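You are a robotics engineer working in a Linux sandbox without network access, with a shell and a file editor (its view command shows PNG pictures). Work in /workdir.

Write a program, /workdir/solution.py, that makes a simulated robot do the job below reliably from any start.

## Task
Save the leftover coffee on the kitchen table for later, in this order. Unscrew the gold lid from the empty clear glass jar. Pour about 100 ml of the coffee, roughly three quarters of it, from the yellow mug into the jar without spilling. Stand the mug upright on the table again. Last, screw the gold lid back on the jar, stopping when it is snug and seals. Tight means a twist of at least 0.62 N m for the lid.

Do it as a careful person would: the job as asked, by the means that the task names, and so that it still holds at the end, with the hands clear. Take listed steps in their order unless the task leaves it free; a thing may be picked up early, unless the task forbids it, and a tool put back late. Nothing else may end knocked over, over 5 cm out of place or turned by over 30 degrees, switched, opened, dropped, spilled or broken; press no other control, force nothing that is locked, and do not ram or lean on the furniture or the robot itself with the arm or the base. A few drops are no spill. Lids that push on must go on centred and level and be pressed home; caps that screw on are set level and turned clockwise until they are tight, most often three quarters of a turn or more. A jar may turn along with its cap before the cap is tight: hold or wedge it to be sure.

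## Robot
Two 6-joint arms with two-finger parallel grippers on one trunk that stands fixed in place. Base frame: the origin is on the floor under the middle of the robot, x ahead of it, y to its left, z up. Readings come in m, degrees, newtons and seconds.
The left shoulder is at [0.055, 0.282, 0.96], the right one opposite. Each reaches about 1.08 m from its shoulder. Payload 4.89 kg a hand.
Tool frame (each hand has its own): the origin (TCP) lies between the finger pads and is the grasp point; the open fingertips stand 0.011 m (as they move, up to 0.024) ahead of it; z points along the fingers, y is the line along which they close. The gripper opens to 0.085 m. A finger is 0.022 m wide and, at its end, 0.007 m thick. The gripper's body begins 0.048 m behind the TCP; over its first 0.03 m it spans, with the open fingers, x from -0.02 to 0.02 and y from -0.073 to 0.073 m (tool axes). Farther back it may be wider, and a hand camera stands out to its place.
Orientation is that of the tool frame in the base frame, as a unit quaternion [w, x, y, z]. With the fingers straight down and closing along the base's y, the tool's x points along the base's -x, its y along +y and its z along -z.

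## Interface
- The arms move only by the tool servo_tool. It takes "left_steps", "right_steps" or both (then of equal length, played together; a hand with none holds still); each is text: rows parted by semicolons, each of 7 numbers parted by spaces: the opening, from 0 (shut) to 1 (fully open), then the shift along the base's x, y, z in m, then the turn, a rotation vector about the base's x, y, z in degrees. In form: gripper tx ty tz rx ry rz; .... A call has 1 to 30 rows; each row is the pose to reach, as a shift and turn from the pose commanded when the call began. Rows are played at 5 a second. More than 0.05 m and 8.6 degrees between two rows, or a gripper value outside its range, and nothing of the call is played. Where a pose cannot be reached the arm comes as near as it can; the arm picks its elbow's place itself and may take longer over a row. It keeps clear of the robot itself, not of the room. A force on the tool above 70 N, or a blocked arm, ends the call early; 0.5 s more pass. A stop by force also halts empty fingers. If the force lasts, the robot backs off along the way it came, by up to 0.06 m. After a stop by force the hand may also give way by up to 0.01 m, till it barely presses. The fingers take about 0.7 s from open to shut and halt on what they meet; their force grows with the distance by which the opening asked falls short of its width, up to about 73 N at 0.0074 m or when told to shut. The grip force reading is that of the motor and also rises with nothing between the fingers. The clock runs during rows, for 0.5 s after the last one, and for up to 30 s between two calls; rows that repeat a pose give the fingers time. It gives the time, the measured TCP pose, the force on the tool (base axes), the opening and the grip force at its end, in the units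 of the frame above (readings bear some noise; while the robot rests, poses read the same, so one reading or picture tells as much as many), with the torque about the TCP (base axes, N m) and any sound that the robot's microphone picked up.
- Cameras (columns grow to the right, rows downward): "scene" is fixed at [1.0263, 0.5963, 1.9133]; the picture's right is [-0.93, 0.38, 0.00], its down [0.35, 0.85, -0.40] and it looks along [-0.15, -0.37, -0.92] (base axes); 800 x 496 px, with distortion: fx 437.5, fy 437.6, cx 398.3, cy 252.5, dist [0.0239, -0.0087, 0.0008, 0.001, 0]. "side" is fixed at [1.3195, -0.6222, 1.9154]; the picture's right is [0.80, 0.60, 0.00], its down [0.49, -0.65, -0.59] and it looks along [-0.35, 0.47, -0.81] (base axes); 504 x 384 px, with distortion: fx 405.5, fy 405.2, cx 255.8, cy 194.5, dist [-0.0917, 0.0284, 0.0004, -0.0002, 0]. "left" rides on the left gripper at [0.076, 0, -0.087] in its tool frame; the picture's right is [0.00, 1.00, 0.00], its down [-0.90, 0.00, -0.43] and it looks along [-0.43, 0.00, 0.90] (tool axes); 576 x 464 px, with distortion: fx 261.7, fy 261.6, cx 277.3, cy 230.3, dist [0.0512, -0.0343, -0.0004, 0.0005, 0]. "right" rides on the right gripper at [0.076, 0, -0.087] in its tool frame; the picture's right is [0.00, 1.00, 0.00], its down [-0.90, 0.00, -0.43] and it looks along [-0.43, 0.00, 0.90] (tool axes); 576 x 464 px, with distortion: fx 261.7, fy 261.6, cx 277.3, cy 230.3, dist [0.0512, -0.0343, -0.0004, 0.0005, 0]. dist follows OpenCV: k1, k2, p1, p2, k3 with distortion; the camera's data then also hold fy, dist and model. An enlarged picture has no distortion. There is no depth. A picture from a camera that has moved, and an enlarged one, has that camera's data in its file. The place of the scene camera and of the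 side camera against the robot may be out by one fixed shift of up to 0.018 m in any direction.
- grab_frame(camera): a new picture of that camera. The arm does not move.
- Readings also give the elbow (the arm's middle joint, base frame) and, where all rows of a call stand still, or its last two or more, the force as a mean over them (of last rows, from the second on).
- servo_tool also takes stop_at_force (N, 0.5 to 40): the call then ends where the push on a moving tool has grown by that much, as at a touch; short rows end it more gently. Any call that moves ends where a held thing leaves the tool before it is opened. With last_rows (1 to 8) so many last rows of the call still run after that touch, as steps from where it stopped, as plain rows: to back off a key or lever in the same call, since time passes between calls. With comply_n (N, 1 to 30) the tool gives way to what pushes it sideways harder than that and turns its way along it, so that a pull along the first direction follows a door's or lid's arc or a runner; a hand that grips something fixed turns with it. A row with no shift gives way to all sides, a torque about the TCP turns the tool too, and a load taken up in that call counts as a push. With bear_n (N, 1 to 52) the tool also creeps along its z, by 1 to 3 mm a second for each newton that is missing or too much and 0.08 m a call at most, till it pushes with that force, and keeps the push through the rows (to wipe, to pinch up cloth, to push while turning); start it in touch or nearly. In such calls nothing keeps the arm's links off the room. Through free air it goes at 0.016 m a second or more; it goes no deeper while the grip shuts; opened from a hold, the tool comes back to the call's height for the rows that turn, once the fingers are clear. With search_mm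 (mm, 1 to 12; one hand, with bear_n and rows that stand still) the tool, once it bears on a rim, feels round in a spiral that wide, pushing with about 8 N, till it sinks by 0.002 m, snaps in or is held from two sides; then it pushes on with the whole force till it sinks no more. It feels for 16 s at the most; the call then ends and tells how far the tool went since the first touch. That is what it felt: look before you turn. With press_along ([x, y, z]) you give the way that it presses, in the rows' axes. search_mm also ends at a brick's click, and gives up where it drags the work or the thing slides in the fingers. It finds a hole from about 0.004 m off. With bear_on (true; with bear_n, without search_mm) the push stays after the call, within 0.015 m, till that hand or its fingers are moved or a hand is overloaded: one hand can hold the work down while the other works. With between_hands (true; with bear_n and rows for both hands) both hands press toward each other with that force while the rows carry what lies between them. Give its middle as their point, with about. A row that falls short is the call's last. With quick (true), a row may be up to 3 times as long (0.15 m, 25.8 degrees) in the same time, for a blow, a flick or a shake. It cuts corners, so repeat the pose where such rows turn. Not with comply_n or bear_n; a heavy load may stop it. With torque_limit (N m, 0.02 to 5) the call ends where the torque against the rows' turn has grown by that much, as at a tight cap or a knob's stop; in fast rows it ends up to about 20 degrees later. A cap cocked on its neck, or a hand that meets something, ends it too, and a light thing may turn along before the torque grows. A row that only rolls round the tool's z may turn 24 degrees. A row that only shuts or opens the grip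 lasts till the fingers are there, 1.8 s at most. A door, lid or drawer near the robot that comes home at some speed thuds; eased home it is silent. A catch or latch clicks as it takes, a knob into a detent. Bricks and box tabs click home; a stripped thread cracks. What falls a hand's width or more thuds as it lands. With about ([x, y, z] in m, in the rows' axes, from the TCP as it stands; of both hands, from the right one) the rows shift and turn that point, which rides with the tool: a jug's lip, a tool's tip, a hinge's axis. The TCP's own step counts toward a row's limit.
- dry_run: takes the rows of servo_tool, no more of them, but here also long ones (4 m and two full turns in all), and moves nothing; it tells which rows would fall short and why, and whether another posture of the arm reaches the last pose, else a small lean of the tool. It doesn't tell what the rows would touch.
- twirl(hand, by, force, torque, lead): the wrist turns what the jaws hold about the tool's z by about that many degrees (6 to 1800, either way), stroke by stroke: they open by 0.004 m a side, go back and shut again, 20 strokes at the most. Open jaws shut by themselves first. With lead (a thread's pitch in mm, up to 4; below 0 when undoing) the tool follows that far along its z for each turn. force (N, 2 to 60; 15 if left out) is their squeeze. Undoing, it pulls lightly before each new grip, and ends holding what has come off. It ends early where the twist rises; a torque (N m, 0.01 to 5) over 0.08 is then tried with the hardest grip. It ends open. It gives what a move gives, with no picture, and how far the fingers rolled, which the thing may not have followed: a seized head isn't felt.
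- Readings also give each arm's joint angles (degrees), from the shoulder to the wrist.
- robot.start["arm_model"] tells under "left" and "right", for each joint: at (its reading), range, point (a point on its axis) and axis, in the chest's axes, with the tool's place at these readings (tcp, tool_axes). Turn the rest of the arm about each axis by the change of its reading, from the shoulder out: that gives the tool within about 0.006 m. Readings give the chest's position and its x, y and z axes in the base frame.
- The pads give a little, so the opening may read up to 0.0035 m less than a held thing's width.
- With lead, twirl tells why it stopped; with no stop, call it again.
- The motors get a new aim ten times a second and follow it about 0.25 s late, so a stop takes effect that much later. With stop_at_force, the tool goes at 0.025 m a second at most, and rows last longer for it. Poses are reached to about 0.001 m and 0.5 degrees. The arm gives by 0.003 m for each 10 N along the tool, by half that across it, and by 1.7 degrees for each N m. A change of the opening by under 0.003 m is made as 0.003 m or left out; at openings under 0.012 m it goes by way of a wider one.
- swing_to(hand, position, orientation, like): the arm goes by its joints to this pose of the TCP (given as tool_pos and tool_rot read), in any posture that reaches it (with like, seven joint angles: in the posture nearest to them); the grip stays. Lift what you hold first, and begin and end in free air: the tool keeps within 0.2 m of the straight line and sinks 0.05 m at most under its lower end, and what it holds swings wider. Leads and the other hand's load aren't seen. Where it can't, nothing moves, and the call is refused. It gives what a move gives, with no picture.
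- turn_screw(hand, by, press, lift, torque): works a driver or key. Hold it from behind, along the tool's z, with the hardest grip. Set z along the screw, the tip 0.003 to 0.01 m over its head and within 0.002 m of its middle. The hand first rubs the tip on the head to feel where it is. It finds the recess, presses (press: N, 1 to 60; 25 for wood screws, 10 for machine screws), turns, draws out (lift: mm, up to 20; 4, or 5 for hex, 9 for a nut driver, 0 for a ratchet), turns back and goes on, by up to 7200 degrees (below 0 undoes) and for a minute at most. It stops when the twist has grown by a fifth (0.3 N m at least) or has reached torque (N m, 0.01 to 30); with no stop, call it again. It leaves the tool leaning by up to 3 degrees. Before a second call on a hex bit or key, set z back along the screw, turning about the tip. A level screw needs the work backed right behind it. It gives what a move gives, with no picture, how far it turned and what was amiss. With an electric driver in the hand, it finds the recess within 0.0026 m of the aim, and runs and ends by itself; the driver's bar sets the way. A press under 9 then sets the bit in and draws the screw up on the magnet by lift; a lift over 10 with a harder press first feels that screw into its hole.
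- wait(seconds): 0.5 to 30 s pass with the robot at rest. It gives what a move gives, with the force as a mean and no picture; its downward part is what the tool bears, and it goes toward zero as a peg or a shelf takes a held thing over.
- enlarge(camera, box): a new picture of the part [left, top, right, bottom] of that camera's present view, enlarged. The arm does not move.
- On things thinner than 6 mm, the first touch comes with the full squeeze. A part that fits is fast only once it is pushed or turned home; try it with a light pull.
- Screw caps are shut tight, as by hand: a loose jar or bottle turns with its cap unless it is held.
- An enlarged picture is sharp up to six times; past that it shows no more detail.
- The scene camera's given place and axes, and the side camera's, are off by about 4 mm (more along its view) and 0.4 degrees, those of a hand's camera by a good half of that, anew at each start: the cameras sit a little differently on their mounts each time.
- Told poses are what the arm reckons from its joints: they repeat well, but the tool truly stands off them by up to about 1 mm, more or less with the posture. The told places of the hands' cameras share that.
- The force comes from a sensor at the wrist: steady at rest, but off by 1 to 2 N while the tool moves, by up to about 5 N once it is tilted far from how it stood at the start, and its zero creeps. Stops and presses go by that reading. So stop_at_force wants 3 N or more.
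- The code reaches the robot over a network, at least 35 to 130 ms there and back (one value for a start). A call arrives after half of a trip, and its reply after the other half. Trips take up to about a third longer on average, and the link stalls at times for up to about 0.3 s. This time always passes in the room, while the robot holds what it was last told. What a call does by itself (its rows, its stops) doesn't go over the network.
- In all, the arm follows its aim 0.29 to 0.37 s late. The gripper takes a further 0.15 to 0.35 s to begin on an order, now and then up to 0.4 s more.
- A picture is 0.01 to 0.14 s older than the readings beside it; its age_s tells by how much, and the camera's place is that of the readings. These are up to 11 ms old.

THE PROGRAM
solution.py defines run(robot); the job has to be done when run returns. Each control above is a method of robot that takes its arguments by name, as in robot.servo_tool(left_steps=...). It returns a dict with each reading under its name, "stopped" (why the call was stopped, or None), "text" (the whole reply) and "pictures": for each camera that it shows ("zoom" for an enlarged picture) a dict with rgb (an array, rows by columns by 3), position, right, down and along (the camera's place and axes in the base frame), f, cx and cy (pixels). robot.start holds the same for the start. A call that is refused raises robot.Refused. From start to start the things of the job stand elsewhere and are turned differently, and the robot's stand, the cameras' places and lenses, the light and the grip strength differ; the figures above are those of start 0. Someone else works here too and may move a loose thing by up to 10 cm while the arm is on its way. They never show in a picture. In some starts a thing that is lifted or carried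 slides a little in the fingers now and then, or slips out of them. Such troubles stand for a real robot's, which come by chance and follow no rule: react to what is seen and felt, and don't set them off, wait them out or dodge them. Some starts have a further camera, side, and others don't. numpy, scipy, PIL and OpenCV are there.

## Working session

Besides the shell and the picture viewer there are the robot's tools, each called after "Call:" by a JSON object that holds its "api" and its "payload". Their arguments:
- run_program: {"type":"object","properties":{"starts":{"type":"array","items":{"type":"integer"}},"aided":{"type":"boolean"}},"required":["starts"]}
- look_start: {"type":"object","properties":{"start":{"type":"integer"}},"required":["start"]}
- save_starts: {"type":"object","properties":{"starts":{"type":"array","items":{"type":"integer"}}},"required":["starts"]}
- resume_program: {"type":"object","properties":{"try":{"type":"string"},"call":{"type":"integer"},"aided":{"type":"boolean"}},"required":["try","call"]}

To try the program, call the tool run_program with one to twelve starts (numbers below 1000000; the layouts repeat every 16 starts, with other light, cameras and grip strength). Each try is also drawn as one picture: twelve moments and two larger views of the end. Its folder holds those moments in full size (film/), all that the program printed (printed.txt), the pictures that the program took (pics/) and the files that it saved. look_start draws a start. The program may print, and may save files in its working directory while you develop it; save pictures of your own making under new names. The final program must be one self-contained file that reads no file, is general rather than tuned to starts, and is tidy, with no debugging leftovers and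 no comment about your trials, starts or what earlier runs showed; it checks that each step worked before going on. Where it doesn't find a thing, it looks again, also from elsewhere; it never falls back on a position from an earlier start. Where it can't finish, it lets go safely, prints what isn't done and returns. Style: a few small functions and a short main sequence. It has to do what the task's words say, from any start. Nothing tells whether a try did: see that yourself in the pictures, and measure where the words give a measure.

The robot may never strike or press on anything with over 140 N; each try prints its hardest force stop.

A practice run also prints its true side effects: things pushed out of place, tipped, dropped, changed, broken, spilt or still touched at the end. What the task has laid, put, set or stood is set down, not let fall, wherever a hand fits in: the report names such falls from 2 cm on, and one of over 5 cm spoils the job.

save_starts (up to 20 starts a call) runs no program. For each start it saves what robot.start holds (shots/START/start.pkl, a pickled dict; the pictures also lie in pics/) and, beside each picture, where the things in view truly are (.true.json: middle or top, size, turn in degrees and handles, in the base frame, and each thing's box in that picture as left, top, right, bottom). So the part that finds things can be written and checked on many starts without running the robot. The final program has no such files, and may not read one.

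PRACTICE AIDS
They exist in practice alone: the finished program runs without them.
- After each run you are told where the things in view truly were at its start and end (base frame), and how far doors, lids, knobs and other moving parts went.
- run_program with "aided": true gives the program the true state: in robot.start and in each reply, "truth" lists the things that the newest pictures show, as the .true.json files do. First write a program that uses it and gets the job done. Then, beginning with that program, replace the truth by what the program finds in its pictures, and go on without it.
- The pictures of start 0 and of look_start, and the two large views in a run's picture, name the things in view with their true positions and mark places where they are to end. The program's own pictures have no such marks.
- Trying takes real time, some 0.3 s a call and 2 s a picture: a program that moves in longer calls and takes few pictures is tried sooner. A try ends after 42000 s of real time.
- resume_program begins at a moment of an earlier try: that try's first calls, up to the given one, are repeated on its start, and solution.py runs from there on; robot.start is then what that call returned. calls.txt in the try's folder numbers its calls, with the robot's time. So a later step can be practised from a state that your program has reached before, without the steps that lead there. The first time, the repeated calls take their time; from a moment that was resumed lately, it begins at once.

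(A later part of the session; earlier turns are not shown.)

View /workdir/runs/011_start1/film.png

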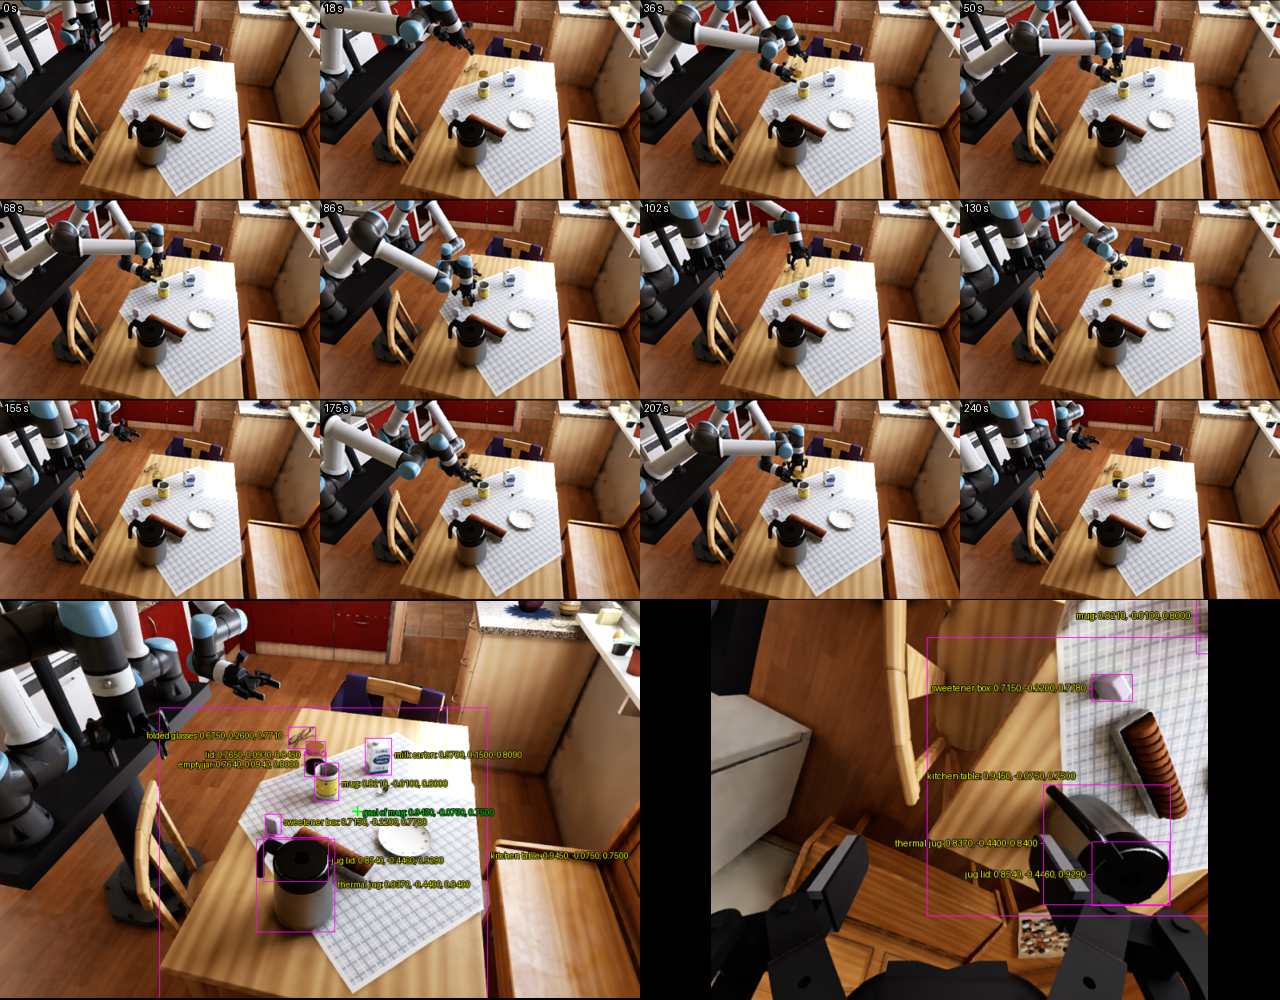

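```bash
cd /workdir && cat main.py
```

```text
"""Unscrew a jar, pour 100 ml of coffee into it from a mug, and screw it shut again.

The left hand steadies the jar and pours. The right hand works the lid, and its
camera looks down on the table. Lengths are in metres and angles in degrees.
"""
import numpy as np
from scipy import ndimage, optimize
from scipy.spatial.transform import Rotation

UP = np.array([0.0, 0.0, 1.0])
TABLE = 0.751                      # height of the table top with its cloth
JAR_HEIGHT, RING_HEIGHT, CAPPED_HEIGHT = 0.099, 0.078, 0.102
JAR_WIDTH, JAR_MOUTH = 0.073, 0.028
LID_HEIGHT, LID_WIDTH = 0.015, 0.0625
MUG_HEIGHT, MUG_WIDTH, MUG_BORE, MUG_DEPTH = 0.096, 0.073, 0.0325, 0.093
POUR_ML, TIGHT_NM = 100, 0.8

CAMERA = np.array([0.076, 0.0, -0.087])     # a hand's camera in its tool frame
RIGHT_BASE, LID_REACH = np.array([0.06, -0.42, 0.0]), 0.875
JAR_PITCH, MUG_PITCH, POUR_HEADING = 8, 55, -100


class Failed(Exception):
    """A step did not work."""


# ---------------------------------------------------------------- geometry

def level(heading):
    """Level unit vector(s) toward a heading."""
    a = np.radians(heading)
    return np.stack([np.cos(a), np.sin(a), 0 * a], axis=-1)


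def aim(heading, pitch):
    """Tool orientation with the fingers toward a heading and pitched down."""
    return Rotation.from_euler("ZYZ", [heading, 90 + pitch, 180], degrees=True)


def at_height(point, height):
    """The place over a point at a height above the table."""
    return np.array([point[0], point[1], TABLE + height])


def apart(a, b):
    """Level distance(s) between points."""
    return np.linalg.norm((a - b)[..., :2], axis=-1)


def grid(span, step):
    """All shifts within +-span along x, y and z."""
    axes = [step * np.arange(-round(s / step), round(s / step) + 1) for s in span]
    return np.stack(np.meshgrid(*axes, indexing="ij"), axis=-1)


# ------------------------------------------------------------------ vision

def sample(pic, image, points):
    """Values of an image where the camera sees these points."""
    rays = points - pic["position"]
    x, y = (rays @ pic[axis] / (rays @ pic["along"]) for axis in ("right", "down"))
    k1, k2, p1, p2, k3 = pic.get("dist", np.zeros(5))
    r2 = np.minimum(x * x + y * y, 2.5)
    gain = 1 + r2 * (k1 + r2 * (k2 + r2 * k3))
    u = pic["cx"] + pic["f"] * (x * gain + 2 * p1 * x * y + p2 * (r2 + 2 * x * x))
    v = pic["cy"] + pic.get("fy", pic["f"]) * (y * gain + 2 * p2 * x * y + p1 * (r2 + 2 * y * y))
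    return ndimage.map_coordinates(image, [v, u], order=1, mode="nearest")


def darkness(pic):
    return -np.sqrt(pic["rgb"].max(axis=2) / 255 + 0.05)


def goldness(pic):
    green, blue = pic["rgb"][..., 1].astype(float), pic["rgb"][..., 2]
    return (green - blue) / (green + blue + 20)


def fit_outline(pic, image, points, inward, span, contrast):
    """Shift an outline within +-span until the image rises inward all along it.

    Returns the shift and a score of up to 1.
    """
    def score(shifts, gap):
        places = points + shifts[..., None, :]
        rise = sample(pic, image, places + gap * inward) - sample(pic, image, places - gap * inward)
        return np.tanh(rise / contrast).mean(axis=-1)

    pixel = np.linalg.norm(points.mean(axis=0) - pic["position"]) / pic["f"]
    step, free = max(2 * pixel, max(span) / 80), np.array(span) > 0
    shifts = grid(span, step).reshape(-1, 3)
    best = shifts[score(shifts, step).argmax()]
    for gap in (2 * pixel, pixel):
        options = {"initial_simplex": np.vstack([best, best + step * np.eye(3)]), "xatol": 3e-5}
        best = free * optimize.minimize(lambda s: -score(free * s, gap), best,
                                        method="Nelder-Mead", options=options).x
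    return best, float(score(best, 2 * pixel))


# The round things: feature, its contrast, least score, and the radii of their
# edges (negative where the feature lies outside the edge).
CIRCLES = {
    "lid": (goldness, 0.15, 0.5, [0.0307]),
    "ring": (goldness, 0.1, 0.5, [0.0315, -0.0285]),      # gold ring on the jar's neck
    "coffee": (darkness, 0.25, 0.5, [MUG_BORE]),
    "rim": (darkness, 0.1, 0.35, [0.0344, -0.0362]),      # the mug's white rim
}


def find_circle(pic, kind, near, span):
    """Middle of a level round thing within +-span of a point, or None."""
    feature, contrast, least, radii = CIRCLES[kind]
    out = level(np.arange(0, 360, 7.5))
    points = near + np.vstack([abs(r) * out for r in radii])
    inward = np.vstack([-np.sign(r) * out for r in radii])
    if kind == "lid":       # toward the camera its lower edge is the outline
        points[:, 2] -= 0.003 + 0.014 * (out @ (pic["position"] - near) > 0.01)
    shift, score = fit_outline(pic, feature(pic), points, inward, span, contrast)
    return near + shift if score > least else None


def find_handle(pic, mug):
    """Heading of the mug's handle: a bright bar with dark sides."""
    headings = np.arange(0, 360, 2)
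    out, dark = level(headings)[:, None], darkness(pic)
    bar = at_height(mug, 0.08) + np.linspace(0.042, 0.058, 9)[:, None] * out
    middle = sample(pic, dark, bar)
    sides = sum(np.max([sample(pic, dark, bar + side * width * np.cross(UP, out))
                        for width in (0.003, 0.004, 0.005)], axis=0) for side in (-1, 1))
    return headings[(np.median(sides - 2 * middle, axis=1) - 2 * middle.std(axis=1)).argmax()]


def find_fingers(pic, pos, rot):
    """How far the open pads seem shifted in the tool frame, and the fit's score."""
    edges = [([x, 0.0426, 0.0115], [0, 1, 0]) for x in np.linspace(-0.008, 0.008, 8)]
    edges += [([-0.011, 0.0426, z], [0, 1, 0]) for z in np.linspace(-0.018, 0.006, 8)]
    edges += [([0.011, y, 0.0115], [0, 0, -1.2]) for y in np.linspace(0.0436, 0.0476, 5)]
    edges = np.vstack([edges, np.array(edges) * [1, -1, 1]])
    shift, score = fit_outline(pic, darkness(pic), pos + rot.apply(edges[:, 0]),
                               rot.apply(edges[:, 1]), [0.009] * 3, 0.3)
    return rot.inv().apply(shift), score


class Table:
    """Where the things stand, and how much bare table there is around each spot."""

    STEP = 0.003

    def __init__(self, views, jar, mug, handle):
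        self.jar, self.mug, self.handle, self.lid = jar, mug, handle, None
        self.spots = at_height((jar + mug) / 2, 0) + grid([0.3, 0.3, 0], self.STEP)[:, :, 0]
        first, second = (np.log([ndimage.gaussian_filter(sample(pic, colour + 20.0, self.spots), 1)
                                 for colour in np.moveaxis(pic["rgb"], 2, 0)]) for pic in views)
        change, red = first - second, first[0] - first[1]
        raised = abs(change - np.median(change, axis=(1, 2), keepdims=True)).max(axis=0) > 0.12
        for pic in views:       # the jar is no obstacle to itself
            for lean in (0, 0.15, 0.3):
                raised &= apart(self.spots, jar + lean * (jar - pic["position"])) > 0.055
        floor = red - np.percentile(red, 30) > 0.42
        taken = ndimage.binary_opening(raised | floor, np.ones((2, 2)))
        self.room = self.STEP * ndimage.distance_transform_edt(np.pad(~taken, 1))[1:-1, 1:-1]

    def mug_gap(self, points):
        """Level distance(s) to the mug's body or handle."""
        return np.minimum(apart(points, self.mug) - MUG_WIDTH / 2,
                          apart(points, self.mug + 0.056 * level(self.handle)) - 0.012)

    def best_spot(self, near, *margins):
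        """The spot nearest to a point at which the right hand reaches and all margins hold."""
        margin = np.min([LID_REACH - apart(self.spots, RIGHT_BASE), *margins], axis=0)
        cost = apart(self.spots, near) - 20 * np.minimum(margin, 0)
        best = np.unravel_index(cost.argmin(), cost.shape)
        if margin[best] < -0.015:
            raise Failed("there is no free spot on the table")
        return self.spots[best]


# -------------------------------------------------------------------- arms

class Arm:
    """One arm, moved by absolute poses. Both arms share the newest readings."""

    def __init__(self, robot, side, readings):
        self.robot, self.side, self.readings = robot, side, readings
        self.width = 1.0
        self.camera_error, self.camera_score = np.zeros(3), 0.4

    def read(self, name):
        return np.array(self.readings[f"{self.side}_{name}"])

    @property
    def pos(self):
        return self.read("tool_pos")

    @property
    def rot(self):
        return Rotation.from_quat(np.roll(self.read("tool_rot"), -1))

    def call(self, control, **arguments):
        reply = getattr(self.robot, control)(**arguments)
        self.readings.update(reply)
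        return reply

    def play(self, poses, **options):
        """Pass through poses, five a second. False if the motion was stopped."""
        pos, rot = self.pos, self.rot
        for first in range(0, len(poses), 30):
            part = poses[first:first + 30]
            rows = ([self.width, *(p - pos), *(r * rot.inv()).as_rotvec(degrees=True)] for p, r in part)
            steps = ";".join(" ".join(f"{value:.5f}" for value in row) for row in rows)
            if self.call("servo_tool", **{self.side + "_steps": steps}, **options)["stopped"]:
                return False
            pos, rot = part[-1]
        return True

    def reach(self, pos=None, rot=None, step=0.03, turn=8, **options):
        """Go straight toward a pose. False if the motion was stopped."""
        shift = np.zeros(3) if pos is None else pos - self.pos
        spin = np.zeros(3) if rot is None else (rot * self.rot.inv()).as_rotvec(degrees=True)
        rows = int(max(np.linalg.norm(shift) / step, np.linalg.norm(spin) / turn)) + 1
        return self.play([(self.pos + part * shift, Rotation.from_rotvec(part * spin, degrees=True) * self.rot)
                          for part in np.arange(1, rows + 1) / rows], **options)

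    def move(self, pos=None, rot=None, **options):
        """Go straight to a pose through free air."""
        if not self.reach(pos, rot, **options):
            raise Failed(f"the {self.side} arm was stopped: {self.readings['stopped']}")

    def touch_down(self, depth):
        """Sink until the tool, or what it holds, rests on something."""
        if self.reach(self.pos - depth * UP, step=0.003, stop_at_force=4):
            raise Failed(f"the {self.side} hand found nothing to set its load on")

    def grip(self, width):
        self.width = width
        self.play([(self.pos, self.rot)] * 2)

    def holds(self, width):
        return self.width == 0 and abs(self.read("opening") - width) < 0.004

    def swing(self, pos, rot, joints):
        """Change to the posture nearest to these joint angles."""
        for rise in (0, 0.05, 0.1):
            try:
                self.call("swing_to", hand=self.side, position=(pos + rise * UP).tolist(),
                          orientation=np.roll(rot.as_quat(), 1).tolist(), like=joints)
                return
            except self.robot.Refused:
                self.move(self.pos + 0.05 * UP)
        raise Failed(f"the {self.side} arm cannot change its posture")

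    def look(self):
        """A picture of the hand's camera, whose place is corrected by the fingers in view."""
        pic = dict(self.call("grab_frame", camera=self.side)["pictures"][self.side])
        pic.update({key: np.array(pic[key]) for key in ("position", "right", "down", "along")})
        if self.read("opening") > 0.084:
            error, score = find_fingers(pic, self.pos, self.rot)
            if score > self.camera_score:
                self.camera_error, self.camera_score = error, score
        pic["position"] = pic["position"] - self.rot.apply(self.camera_error)
        return pic

    def look_down(self, place, heading):
        """A picture straight down from a place, or from as near as the arm gets."""
        rot = aim(heading, 64.5)
        self.reach(place - rot.apply(CAMERA), rot, step=0.04)
        return self.look()


def search(arm, kind, near, heading=60):
    """Find a round thing from straight above, looking around its last place if need be."""
    for offset in ([0, 0, 0.23], [0, 0, 0.38], [0.1, 0, 0.38], [0, -0.15, 0.38], [0, 0.15, 0.38], [-0.1, 0, 0.38]):
        found, view = near, near + offset
        for _ in range(4):
            pic = arm.look_down(at_height(view, max(view[2] - TABLE, 0.32)), heading)
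            found = find_circle(pic, kind, found, [0.8 * (pic["position"][2] - near[2])] * 2 + [0])
            if found is None:
                break
            if apart(found, view) < 0.02 and view[2] - near[2] < 0.3:
                return found, pic
            view = found + 0.23 * UP
    raise Failed(f"the {kind} is not to be seen")


def park(arm):
    side = 1 if arm.side == "left" else -1
    arm.move(np.array([0.52, 0.42 * side, 1.12]), aim(180 if side > 0 else 120, 90), step=0.045)


# ------------------------------------------------------------------- steps

def survey(left, right):
    """Find the jar and the mug, and map the bare table around them."""
    park(left)
    middle = at_height([0.8, 0.0], 0.04)
    pic = right.look_down(at_height(middle, 0.47), 60)
    guess = find_circle(pic, "coffee", middle, [0.3, 0.3, 0])
    mug, close = search(right, "coffee", middle if guess is None else guess)
    guess = find_circle(pic, "lid", at_height(middle, CAPPED_HEIGHT), [0.3, 0.3, 0])
    jar, _ = search(right, "lid", at_height(middle, CAPPED_HEIGHT) if guess is None else guess)
    above = at_height((jar + mug) / 2, 0.47)
    views = [right.look_down(above + shift, 60) for shift in ([-0.01, -0.03, 0], [-0.05, -0.11, 0])]
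    return Table(views, jar, mug, find_handle(close, mug))


def jar_heading(table, jar):
    """The left hand's heading to the jar, turned as far as it takes to miss the mug."""
    hand = np.array([[0.02, 0.05], [0, 0.052], [-0.02, 0.058], [-0.04, 0.072], [-0.06, 0.077],
                     [-0.09, 0.077], [-0.12, 0.077], [-0.16, 0.077], [-0.1, 0], [-0.2, 0]])

    def cost(heading):
        outline = [jar + ahead * level(heading) + side * aside * level(heading + 90)
                   for ahead, aside in hand for side in (-1, 1)]
        return abs(heading + 12) + 1e4 * max(0, 0.012 - table.mug_gap(np.array(outline)).min())

    return min(range(-60, 31, 4), key=cost)


def hold_jar(left, right, table, kind, height):
    """Take the jar by its side with the left hand, under the right hand's camera."""
    left.swing(np.array([0.58, 0.22, 1.02]), aim(-15, JAR_PITCH), [14, 43, 0, 112, 60, -84, 0])
    for _ in range(4):
        jar, _ = search(right, kind, at_height(table.jar, height))
        table.jar, heading = jar, jar_heading(table, jar)
        grasp, ahead = at_height(jar, 0.059) - 0.003 * level(heading), level(heading)
        left.move(grasp - 0.17 * ahead + 0.14 * UP, aim(heading, JAR_PITCH))
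        left.move(grasp - 0.065 * ahead + 0.015 * UP, aim(heading, JAR_PITCH))
        if find_circle(right.look(), kind, jar, [0.002, 0.002, 0]) is not None:
            if left.reach(grasp, aim(heading, JAR_PITCH), step=0.005, stop_at_force=8):
                left.grip(0)
            if left.holds(JAR_WIDTH):
                return heading
        leave_jar(left)
    raise Failed("the jar could not be grasped")


def leave_jar(left):
    left.grip(1)
    back = -left.rot.apply(UP) * [1, 1, 0]
    left.move(left.pos + 0.07 * back + 0.015 * UP)
    left.move(left.pos + 0.09 * back + 0.19 * UP)


def draw_jar_near(left, table):
    """Stand the held jar where the right hand reaches its lid and the mug is out of the way."""
    if apart(table.jar, RIGHT_BASE) < LID_REACH + 0.005 and table.mug_gap(table.jar) > 0.06:
        return
    spot = table.best_spot(table.jar, table.room - 0.048, table.mug_gap(table.spots) - 0.065)
    shift = (spot - table.jar) * [1, 1, 0]
    blocked = table.mug_gap(table.jar + np.outer(np.linspace(0.1, 1, 10), shift)).min() < 0.05
    start, lift = left.pos, (0.115 if blocked else 0.01) * UP
    for place in (start + lift, start + lift + shift, start + shift + 0.01 * UP):
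        left.move(place, step=0.015)
    table.jar = table.jar + shift
    left.touch_down(0.02)


def take_lid(right, lid, heading):
    """Grip the lid from above. False if it is no longer there or the grip misses it."""
    rot = aim(heading, 90)
    right.move(lid + 0.06 * UP, rot)
    seen = find_circle(right.look(), "lid", lid, [0.008, 0.008, 0])
    if seen is not None and apart(seen, lid) < 0.004:
        if right.reach(lid + 0.008 * UP, rot, step=0.005, stop_at_force=8):
            right.grip(0)
    if right.holds(LID_WIDTH):
        return True
    leave_lid(right)
    return False


def leave_lid(right):
    right.grip(1)
    right.move(right.pos + 0.1 * UP)


def turn_lid(right, degrees, rise=0.0, rate=10, **options):
    """Roll the right hand about the vertical. False if the motion was stopped."""
    rot = Rotation.from_euler("z", degrees, degrees=True) * right.rot
    return right.reach(right.pos + rise * UP, rot, turn=rate, **options)


def unscrew(right, table, heading):
    """Undo the lid in quarter turns until a light pull lifts it off."""
    for _ in range(3):
        table.jar, _ = search(right, "lid", at_height(table.jar, CAPPED_HEIGHT))
        if take_lid(right, table.jar, heading + 135):
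            break
    for stroke in range(10):
        if not right.holds(LID_WIDTH):
            break
        turn_lid(right, 90, rise=0.001)
        if stroke >= 2 and right.reach(right.pos + 0.012 * UP, step=0.002, stop_at_force=6):
            return
        right.grip(0.86)
        right.move(at_height(table.jar, CAPPED_HEIGHT + 0.009 + 0.0008 * stroke), aim(heading + 135, 90), turn=20)
        right.grip(0)
    raise Failed("the lid does not come off")


def lid_heading(table, lid):
    """The right hand's heading over the lid, with its camera away from the nearest tall thing."""
    away = lid - min(table.mug, table.jar, key=lambda thing: apart(thing, lid))
    return float(np.clip(np.degrees(np.arctan2(away[1], away[0])) % 360, 120, 250))


def lay_lid(right, table):
    """Set the lid down on a free spot."""
    right.move(at_height(right.pos, CAPPED_HEIGHT + 0.04))
    table.lid = table.best_spot(table.jar + [0, -0.18, 0], table.room - 0.06,
                                table.mug_gap(table.spots) - 0.08, table.jar[1] - 0.15 - table.spots[..., 1])
    right.move(at_height(table.lid, CAPPED_HEIGHT + 0.04), aim(lid_heading(table, table.lid), 90))
    right.move(at_height(table.lid, LID_HEIGHT + 0.025))
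    right.touch_down(0.03)
    leave_lid(right)


def see_mug(pic, rim):
    """Middles of the mug's rim and of the coffee's surface, seen from above."""
    rim = find_circle(pic, "rim", rim, [0.015] * 3)
    coffee = None if rim is None else find_circle(pic, "coffee", rim - 0.06 * UP, [0.015, 0.015, 0.036])
    if coffee is None:
        raise Failed("the mug is not upright under the camera")
    return rim, coffee


def mug_ml(depth, tilt=0):
    """What the mug holds with the coffee that far under its lip, at a tilt."""
    x = (np.arange(200) + 0.5) / 100 * MUG_BORE - MUG_BORE
    deep = np.maximum(MUG_DEPTH - depth - (MUG_BORE - x) * np.tan(np.radians(tilt)), 0)
    return 1e6 * np.sum(2 * np.sqrt(MUG_BORE ** 2 - x ** 2) * deep) * MUG_BORE / 100


def brim_tilt(ml):
    """The tilt at which that much coffee stands at the mug's lip."""
    return min(np.arange(20, 88, 0.1), key=lambda tilt: abs(mug_ml(0, tilt) - ml))


class HeldMug:
    """How the mug sits in the left hand and how full it is, seen while it is near upright."""

    def __init__(self, left, heading, pitch):
        rim, coffee = see_mug(left.look(), left.pos + 0.024 * UP)
        axis = rim - coffee
        self.ml = mug_ml(np.linalg.norm(axis))
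        self.pitch = pitch - np.degrees(np.arctan2(axis @ level(heading), axis[2]))
        self.rim = left.rot.inv().apply(rim - left.pos)
        self.lip = self.rim + aim(0, self.pitch).inv().apply([0.035, 0, 0])

    def standing(self, place, height, heading):
        """Tool pose for the upright mug with its foot at a height over a place."""
        rot = aim(heading, self.pitch)
        return at_height(place, height + MUG_HEIGHT) - rot.apply(self.rim), rot

    def pouring(self, jar, tilt, gap=0.012, short=0.008):
        """Tool pose for the mug tilted over the jar, with a gap between its wall and the mouth."""
        rot, t = aim(POUR_HEADING, self.pitch + tilt), np.radians(tilt)
        height = JAR_HEIGHT + (gap + (JAR_MOUTH - short) * np.cos(t)) / np.sin(t)
        return at_height(jar, height) - short * level(POUR_HEADING) - rot.apply(self.lip), rot


def take_mug(left, table):
    """Grasp the mug from above and behind, with its handle under the palm, and lift it."""
    left.swing(np.array([0.72, 0.15, 1.06]), aim(-50, MUG_PITCH), [14, 54, 0, 80, 173, 65, 152])
    for _ in range(4):
        table.mug, pic = search(left, "coffee", at_height(table.mug, 0.04), -50)
        table.handle = find_handle(pic, table.mug)
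        heading = -50 + np.clip((table.handle - 130 + 180) % 360 - 180, -90, 90) * 0.7
        grasp, rot = at_height(table.mug, MUG_HEIGHT - 0.024), aim(heading, MUG_PITCH)
        left.move(grasp + 0.06 * UP - 0.02 * level(heading), rot)
        seen = find_circle(left.look(), "coffee", table.mug, [0.01] * 3)
        if seen is not None and apart(seen, grasp) < 0.004:
            if left.reach(at_height(seen, MUG_HEIGHT - 0.024), rot, step=0.005, stop_at_force=8):
                left.grip(0)
        if left.holds(MUG_WIDTH) and left.reach(grasp + 0.13 * UP, rot, step=0.012):
            return heading
        leave_mug(left)
    raise Failed("the mug could not be grasped")


def leave_mug(left):
    left.grip(1)
    left.move(left.pos - 0.03 * left.rot.apply(UP) + 0.03 * UP)
    left.move(at_height(left.pos, 0.26))


def tip_out(left, table, mug, keep):
    """Bring the mug's lip over the jar's mouth and tilt it until only `keep` ml are left."""
    first, last = brim_tilt(mug.ml), brim_tilt(keep)
    ready = min(first - 15, 42)
    for _ in range(4):
        left.move(*mug.pouring(table.jar, ready, gap=0.055, short=0.03), step=0.015, turn=4)
        ring = find_circle(left.look(), "ring", at_height(table.jar, RING_HEIGHT), [0.12, 0.12, 0])
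        if ring is None:
            raise Failed("the jar's mouth is not to be seen")
        moved, table.jar = apart(ring, table.jar), ring
        if moved < 0.01:
            break
    left.move(*mug.pouring(table.jar, first - 6), step=0.008, turn=2)
    tilts = [*np.linspace(first - 5, last, 20), *[last] * 10, *np.arange(last - 4, ready, -4)]
    if not left.play([mug.pouring(table.jar, tilt) for tilt in tilts]):
        raise Failed("the pour was stopped")
    left.move(*mug.pouring(table.jar, ready, gap=0.055, short=0.03), step=0.015, turn=4)


def pour(left, table, heading):
    """Pour until the level in the mug has sunk by the amount asked for."""
    mug = HeldMug(left, heading, MUG_PITCH)
    keep = mug.ml - POUR_ML
    for extra in (0, 0, 4):
        tip_out(left, table, mug, mug.aim if extra else keep)
        left.move(*mug.standing(table.mug, 0.13, heading), step=0.015, turn=4)
        mug = HeldMug(left, heading, mug.pitch)
        if mug.ml - keep < 8:
            return mug
    raise Failed("too little coffee was poured")


def stand_mug(left, table, mug, heading):
    """Set the mug down where it stood, let go, and see that it stands."""
    left.move(*mug.standing(table.mug, 0.012, heading), step=0.015)
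    left.touch_down(0.025)
    leave_mug(left)
    rim, _ = see_mug(left.look_down(at_height(table.mug, 0.32), -50), at_height(table.mug, MUG_HEIGHT))
    table.mug = rim


def screw_on(right, table, heading):
    """Fetch the lid, set it on the jar and turn it clockwise until it is tight."""
    ring, _ = search(right, "ring", at_height(table.jar, RING_HEIGHT))
    for _ in range(3):
        table.lid, _ = search(right, "lid", at_height(table.lid, LID_HEIGHT))
        if take_lid(right, table.lid, lid_heading(table, table.lid)):
            break
    else:
        raise Failed("the lid could not be grasped")
    right.move(at_height(right.pos, CAPPED_HEIGHT + 0.04))
    start = aim(heading + 225, 90)
    right.move(at_height(ring, CAPPED_HEIGHT + 0.04), start)
    right.move(at_height(ring, CAPPED_HEIGHT + 0.025), start)
    right.touch_down(0.025)
    for _ in range(8):
        if not turn_lid(right, -90, rate=6, bear_n=5, torque_limit=TIGHT_NM):
            break
        right.grip(0.86)
        right.move(None, start, turn=20)
        right.grip(0)
    right.call("wait", seconds=1)
    for _ in range(8):
        if abs(right.read("torque")[2]) > TIGHT_NM:
            leave_lid(right)
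            return
        turn_lid(right, -3, rate=1)
    raise Failed("the lid is not tight")


def run(robot):
    readings = dict(robot.start)
    left, right = Arm(robot, "left", readings), Arm(robot, "right", readings)
    table = survey(left, right)
    heading = hold_jar(left, right, table, "lid", CAPPED_HEIGHT)
    draw_jar_near(left, table)
    unscrew(right, table, heading)
    lay_lid(right, table)
    park(right)
    leave_jar(left)
    heading = take_mug(left, table)
    mug = pour(left, table, heading)
    stand_mug(left, table, mug, heading)
    heading = hold_jar(left, right, table, "ring", RING_HEIGHT)
    screw_on(right, table, heading)
    park(right)
    leave_jar(left)
```

```bash
cd /workdir && cat dev.py lg.sh && ls && ls runs 2>/dev/null | tail -20
```

```text
# ======== development logging ========
np.set_printoptions(precision=4, suppress=True, linewidth=200)
LOG = open("log.txt", "w")
def log(*a): print(*a, file=LOG, flush=True)
_call = Arm.call
def _logged(s, control, **k):
    try: r = _call(s, control, **k)
    except Exception as e:
        log("REFUSED", control, s.side, e); raise
    T = {t["name"]: t for t in r.get("truth") or []}
    tr = [f"{n[-3:]}{T[n]['centre']} {T[n]['yaw']:.0f}/{T[n]['tilt']}".replace(", ", ",") for n in ("empty jar", "lid", "mug") if n in T]
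    if control in ("grab_frame", "enlarge"):
        log(f"  pic {s.side[0]} t={r.get('t')}", *tr); return r
    extra = [l[:230] for l in r["text"].split("\n") if not l.startswith(("t:", "left_", "right_", "chest")) and "joints allow" not in l]
    o = {a: b for a, b in k.items() if not a.endswith("steps") and a not in ("hand", "position", "orientation", "like")}
    log(f"[{control[:5]} {s.side[0]} t={r.get('t')}] p={s.pos} f={s.read('ft_force')} mz={s.read('torque')[2]} o={s.read('opening')}", o or "", extra or "", *tr)
    return r
Arm.call = _logged
_fit = fit_outline
LAST = [0]
def fit_outline(*a):
    r = _fit(*a); LAST[0] = r[1]; return r
def _wrap(name, show=None):
    f = globals()[name]
    def g(*a, **k):
        if not show: log("==", name)
        r = f(*a, **k)
        if show: log("    ", name, *show(a, r))
        return r
    globals()[name] = g
_wrap("find_circle", lambda a, r: (a[1], r, round(LAST[0], 2)))
_wrap("find_handle", lambda a, r: (r,))
_wrap("find_fingers", lambda a, r: (np.round(r[0] * 1000, 1), round(r[1], 2)))
for _n in "survey hold_jar draw_jar_near unscrew lay_lid take_mug tip_out stand_mug screw_on".split(): _wrap(_n)
_init = HeldMug.__init__
def _held(s, *a):
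    _init(s, *a); log(f"     HELD ml={s.ml:.1f} pitch={s.pitch:.1f} rim={s.rim}")
HeldMug.__init__ = _held
#!/bin/bash
sed -e 's/\[servo /[/' -e 's/  */ /g' -e 's/stopped in row \([0-9]*\) ([a-z ]*): /R\1 /' -e 's/the force on the tool changed.*got"\]/touch/' -e "s/'stop_at_force'/saf/" /workdir/runs/$1/log.txt | cut -c1-${W:-190}
base.py
dev.py
exp.py
exp2.py
exp3.py
grid.py
kin.py
lg.sh
main.py
mont.py
pics
pr.sh
runs
sh.py
shots
slip.py
solution.py
start0
summ.py
t1.py
t2.py
t3.py
t4.py
t5.py
t6.py
t7.py
t8.py
t9.py
v0.py
vis.py
008_start3
009_start0
009_start1
009_start10
009_start2
009_start6
009_start8
010_start16
010_start17
010_start18
010_start19
010_start20
010_start21
010_start22
010_start23
010_start24
010_start25
010_start26
010_start27
011_start1
```

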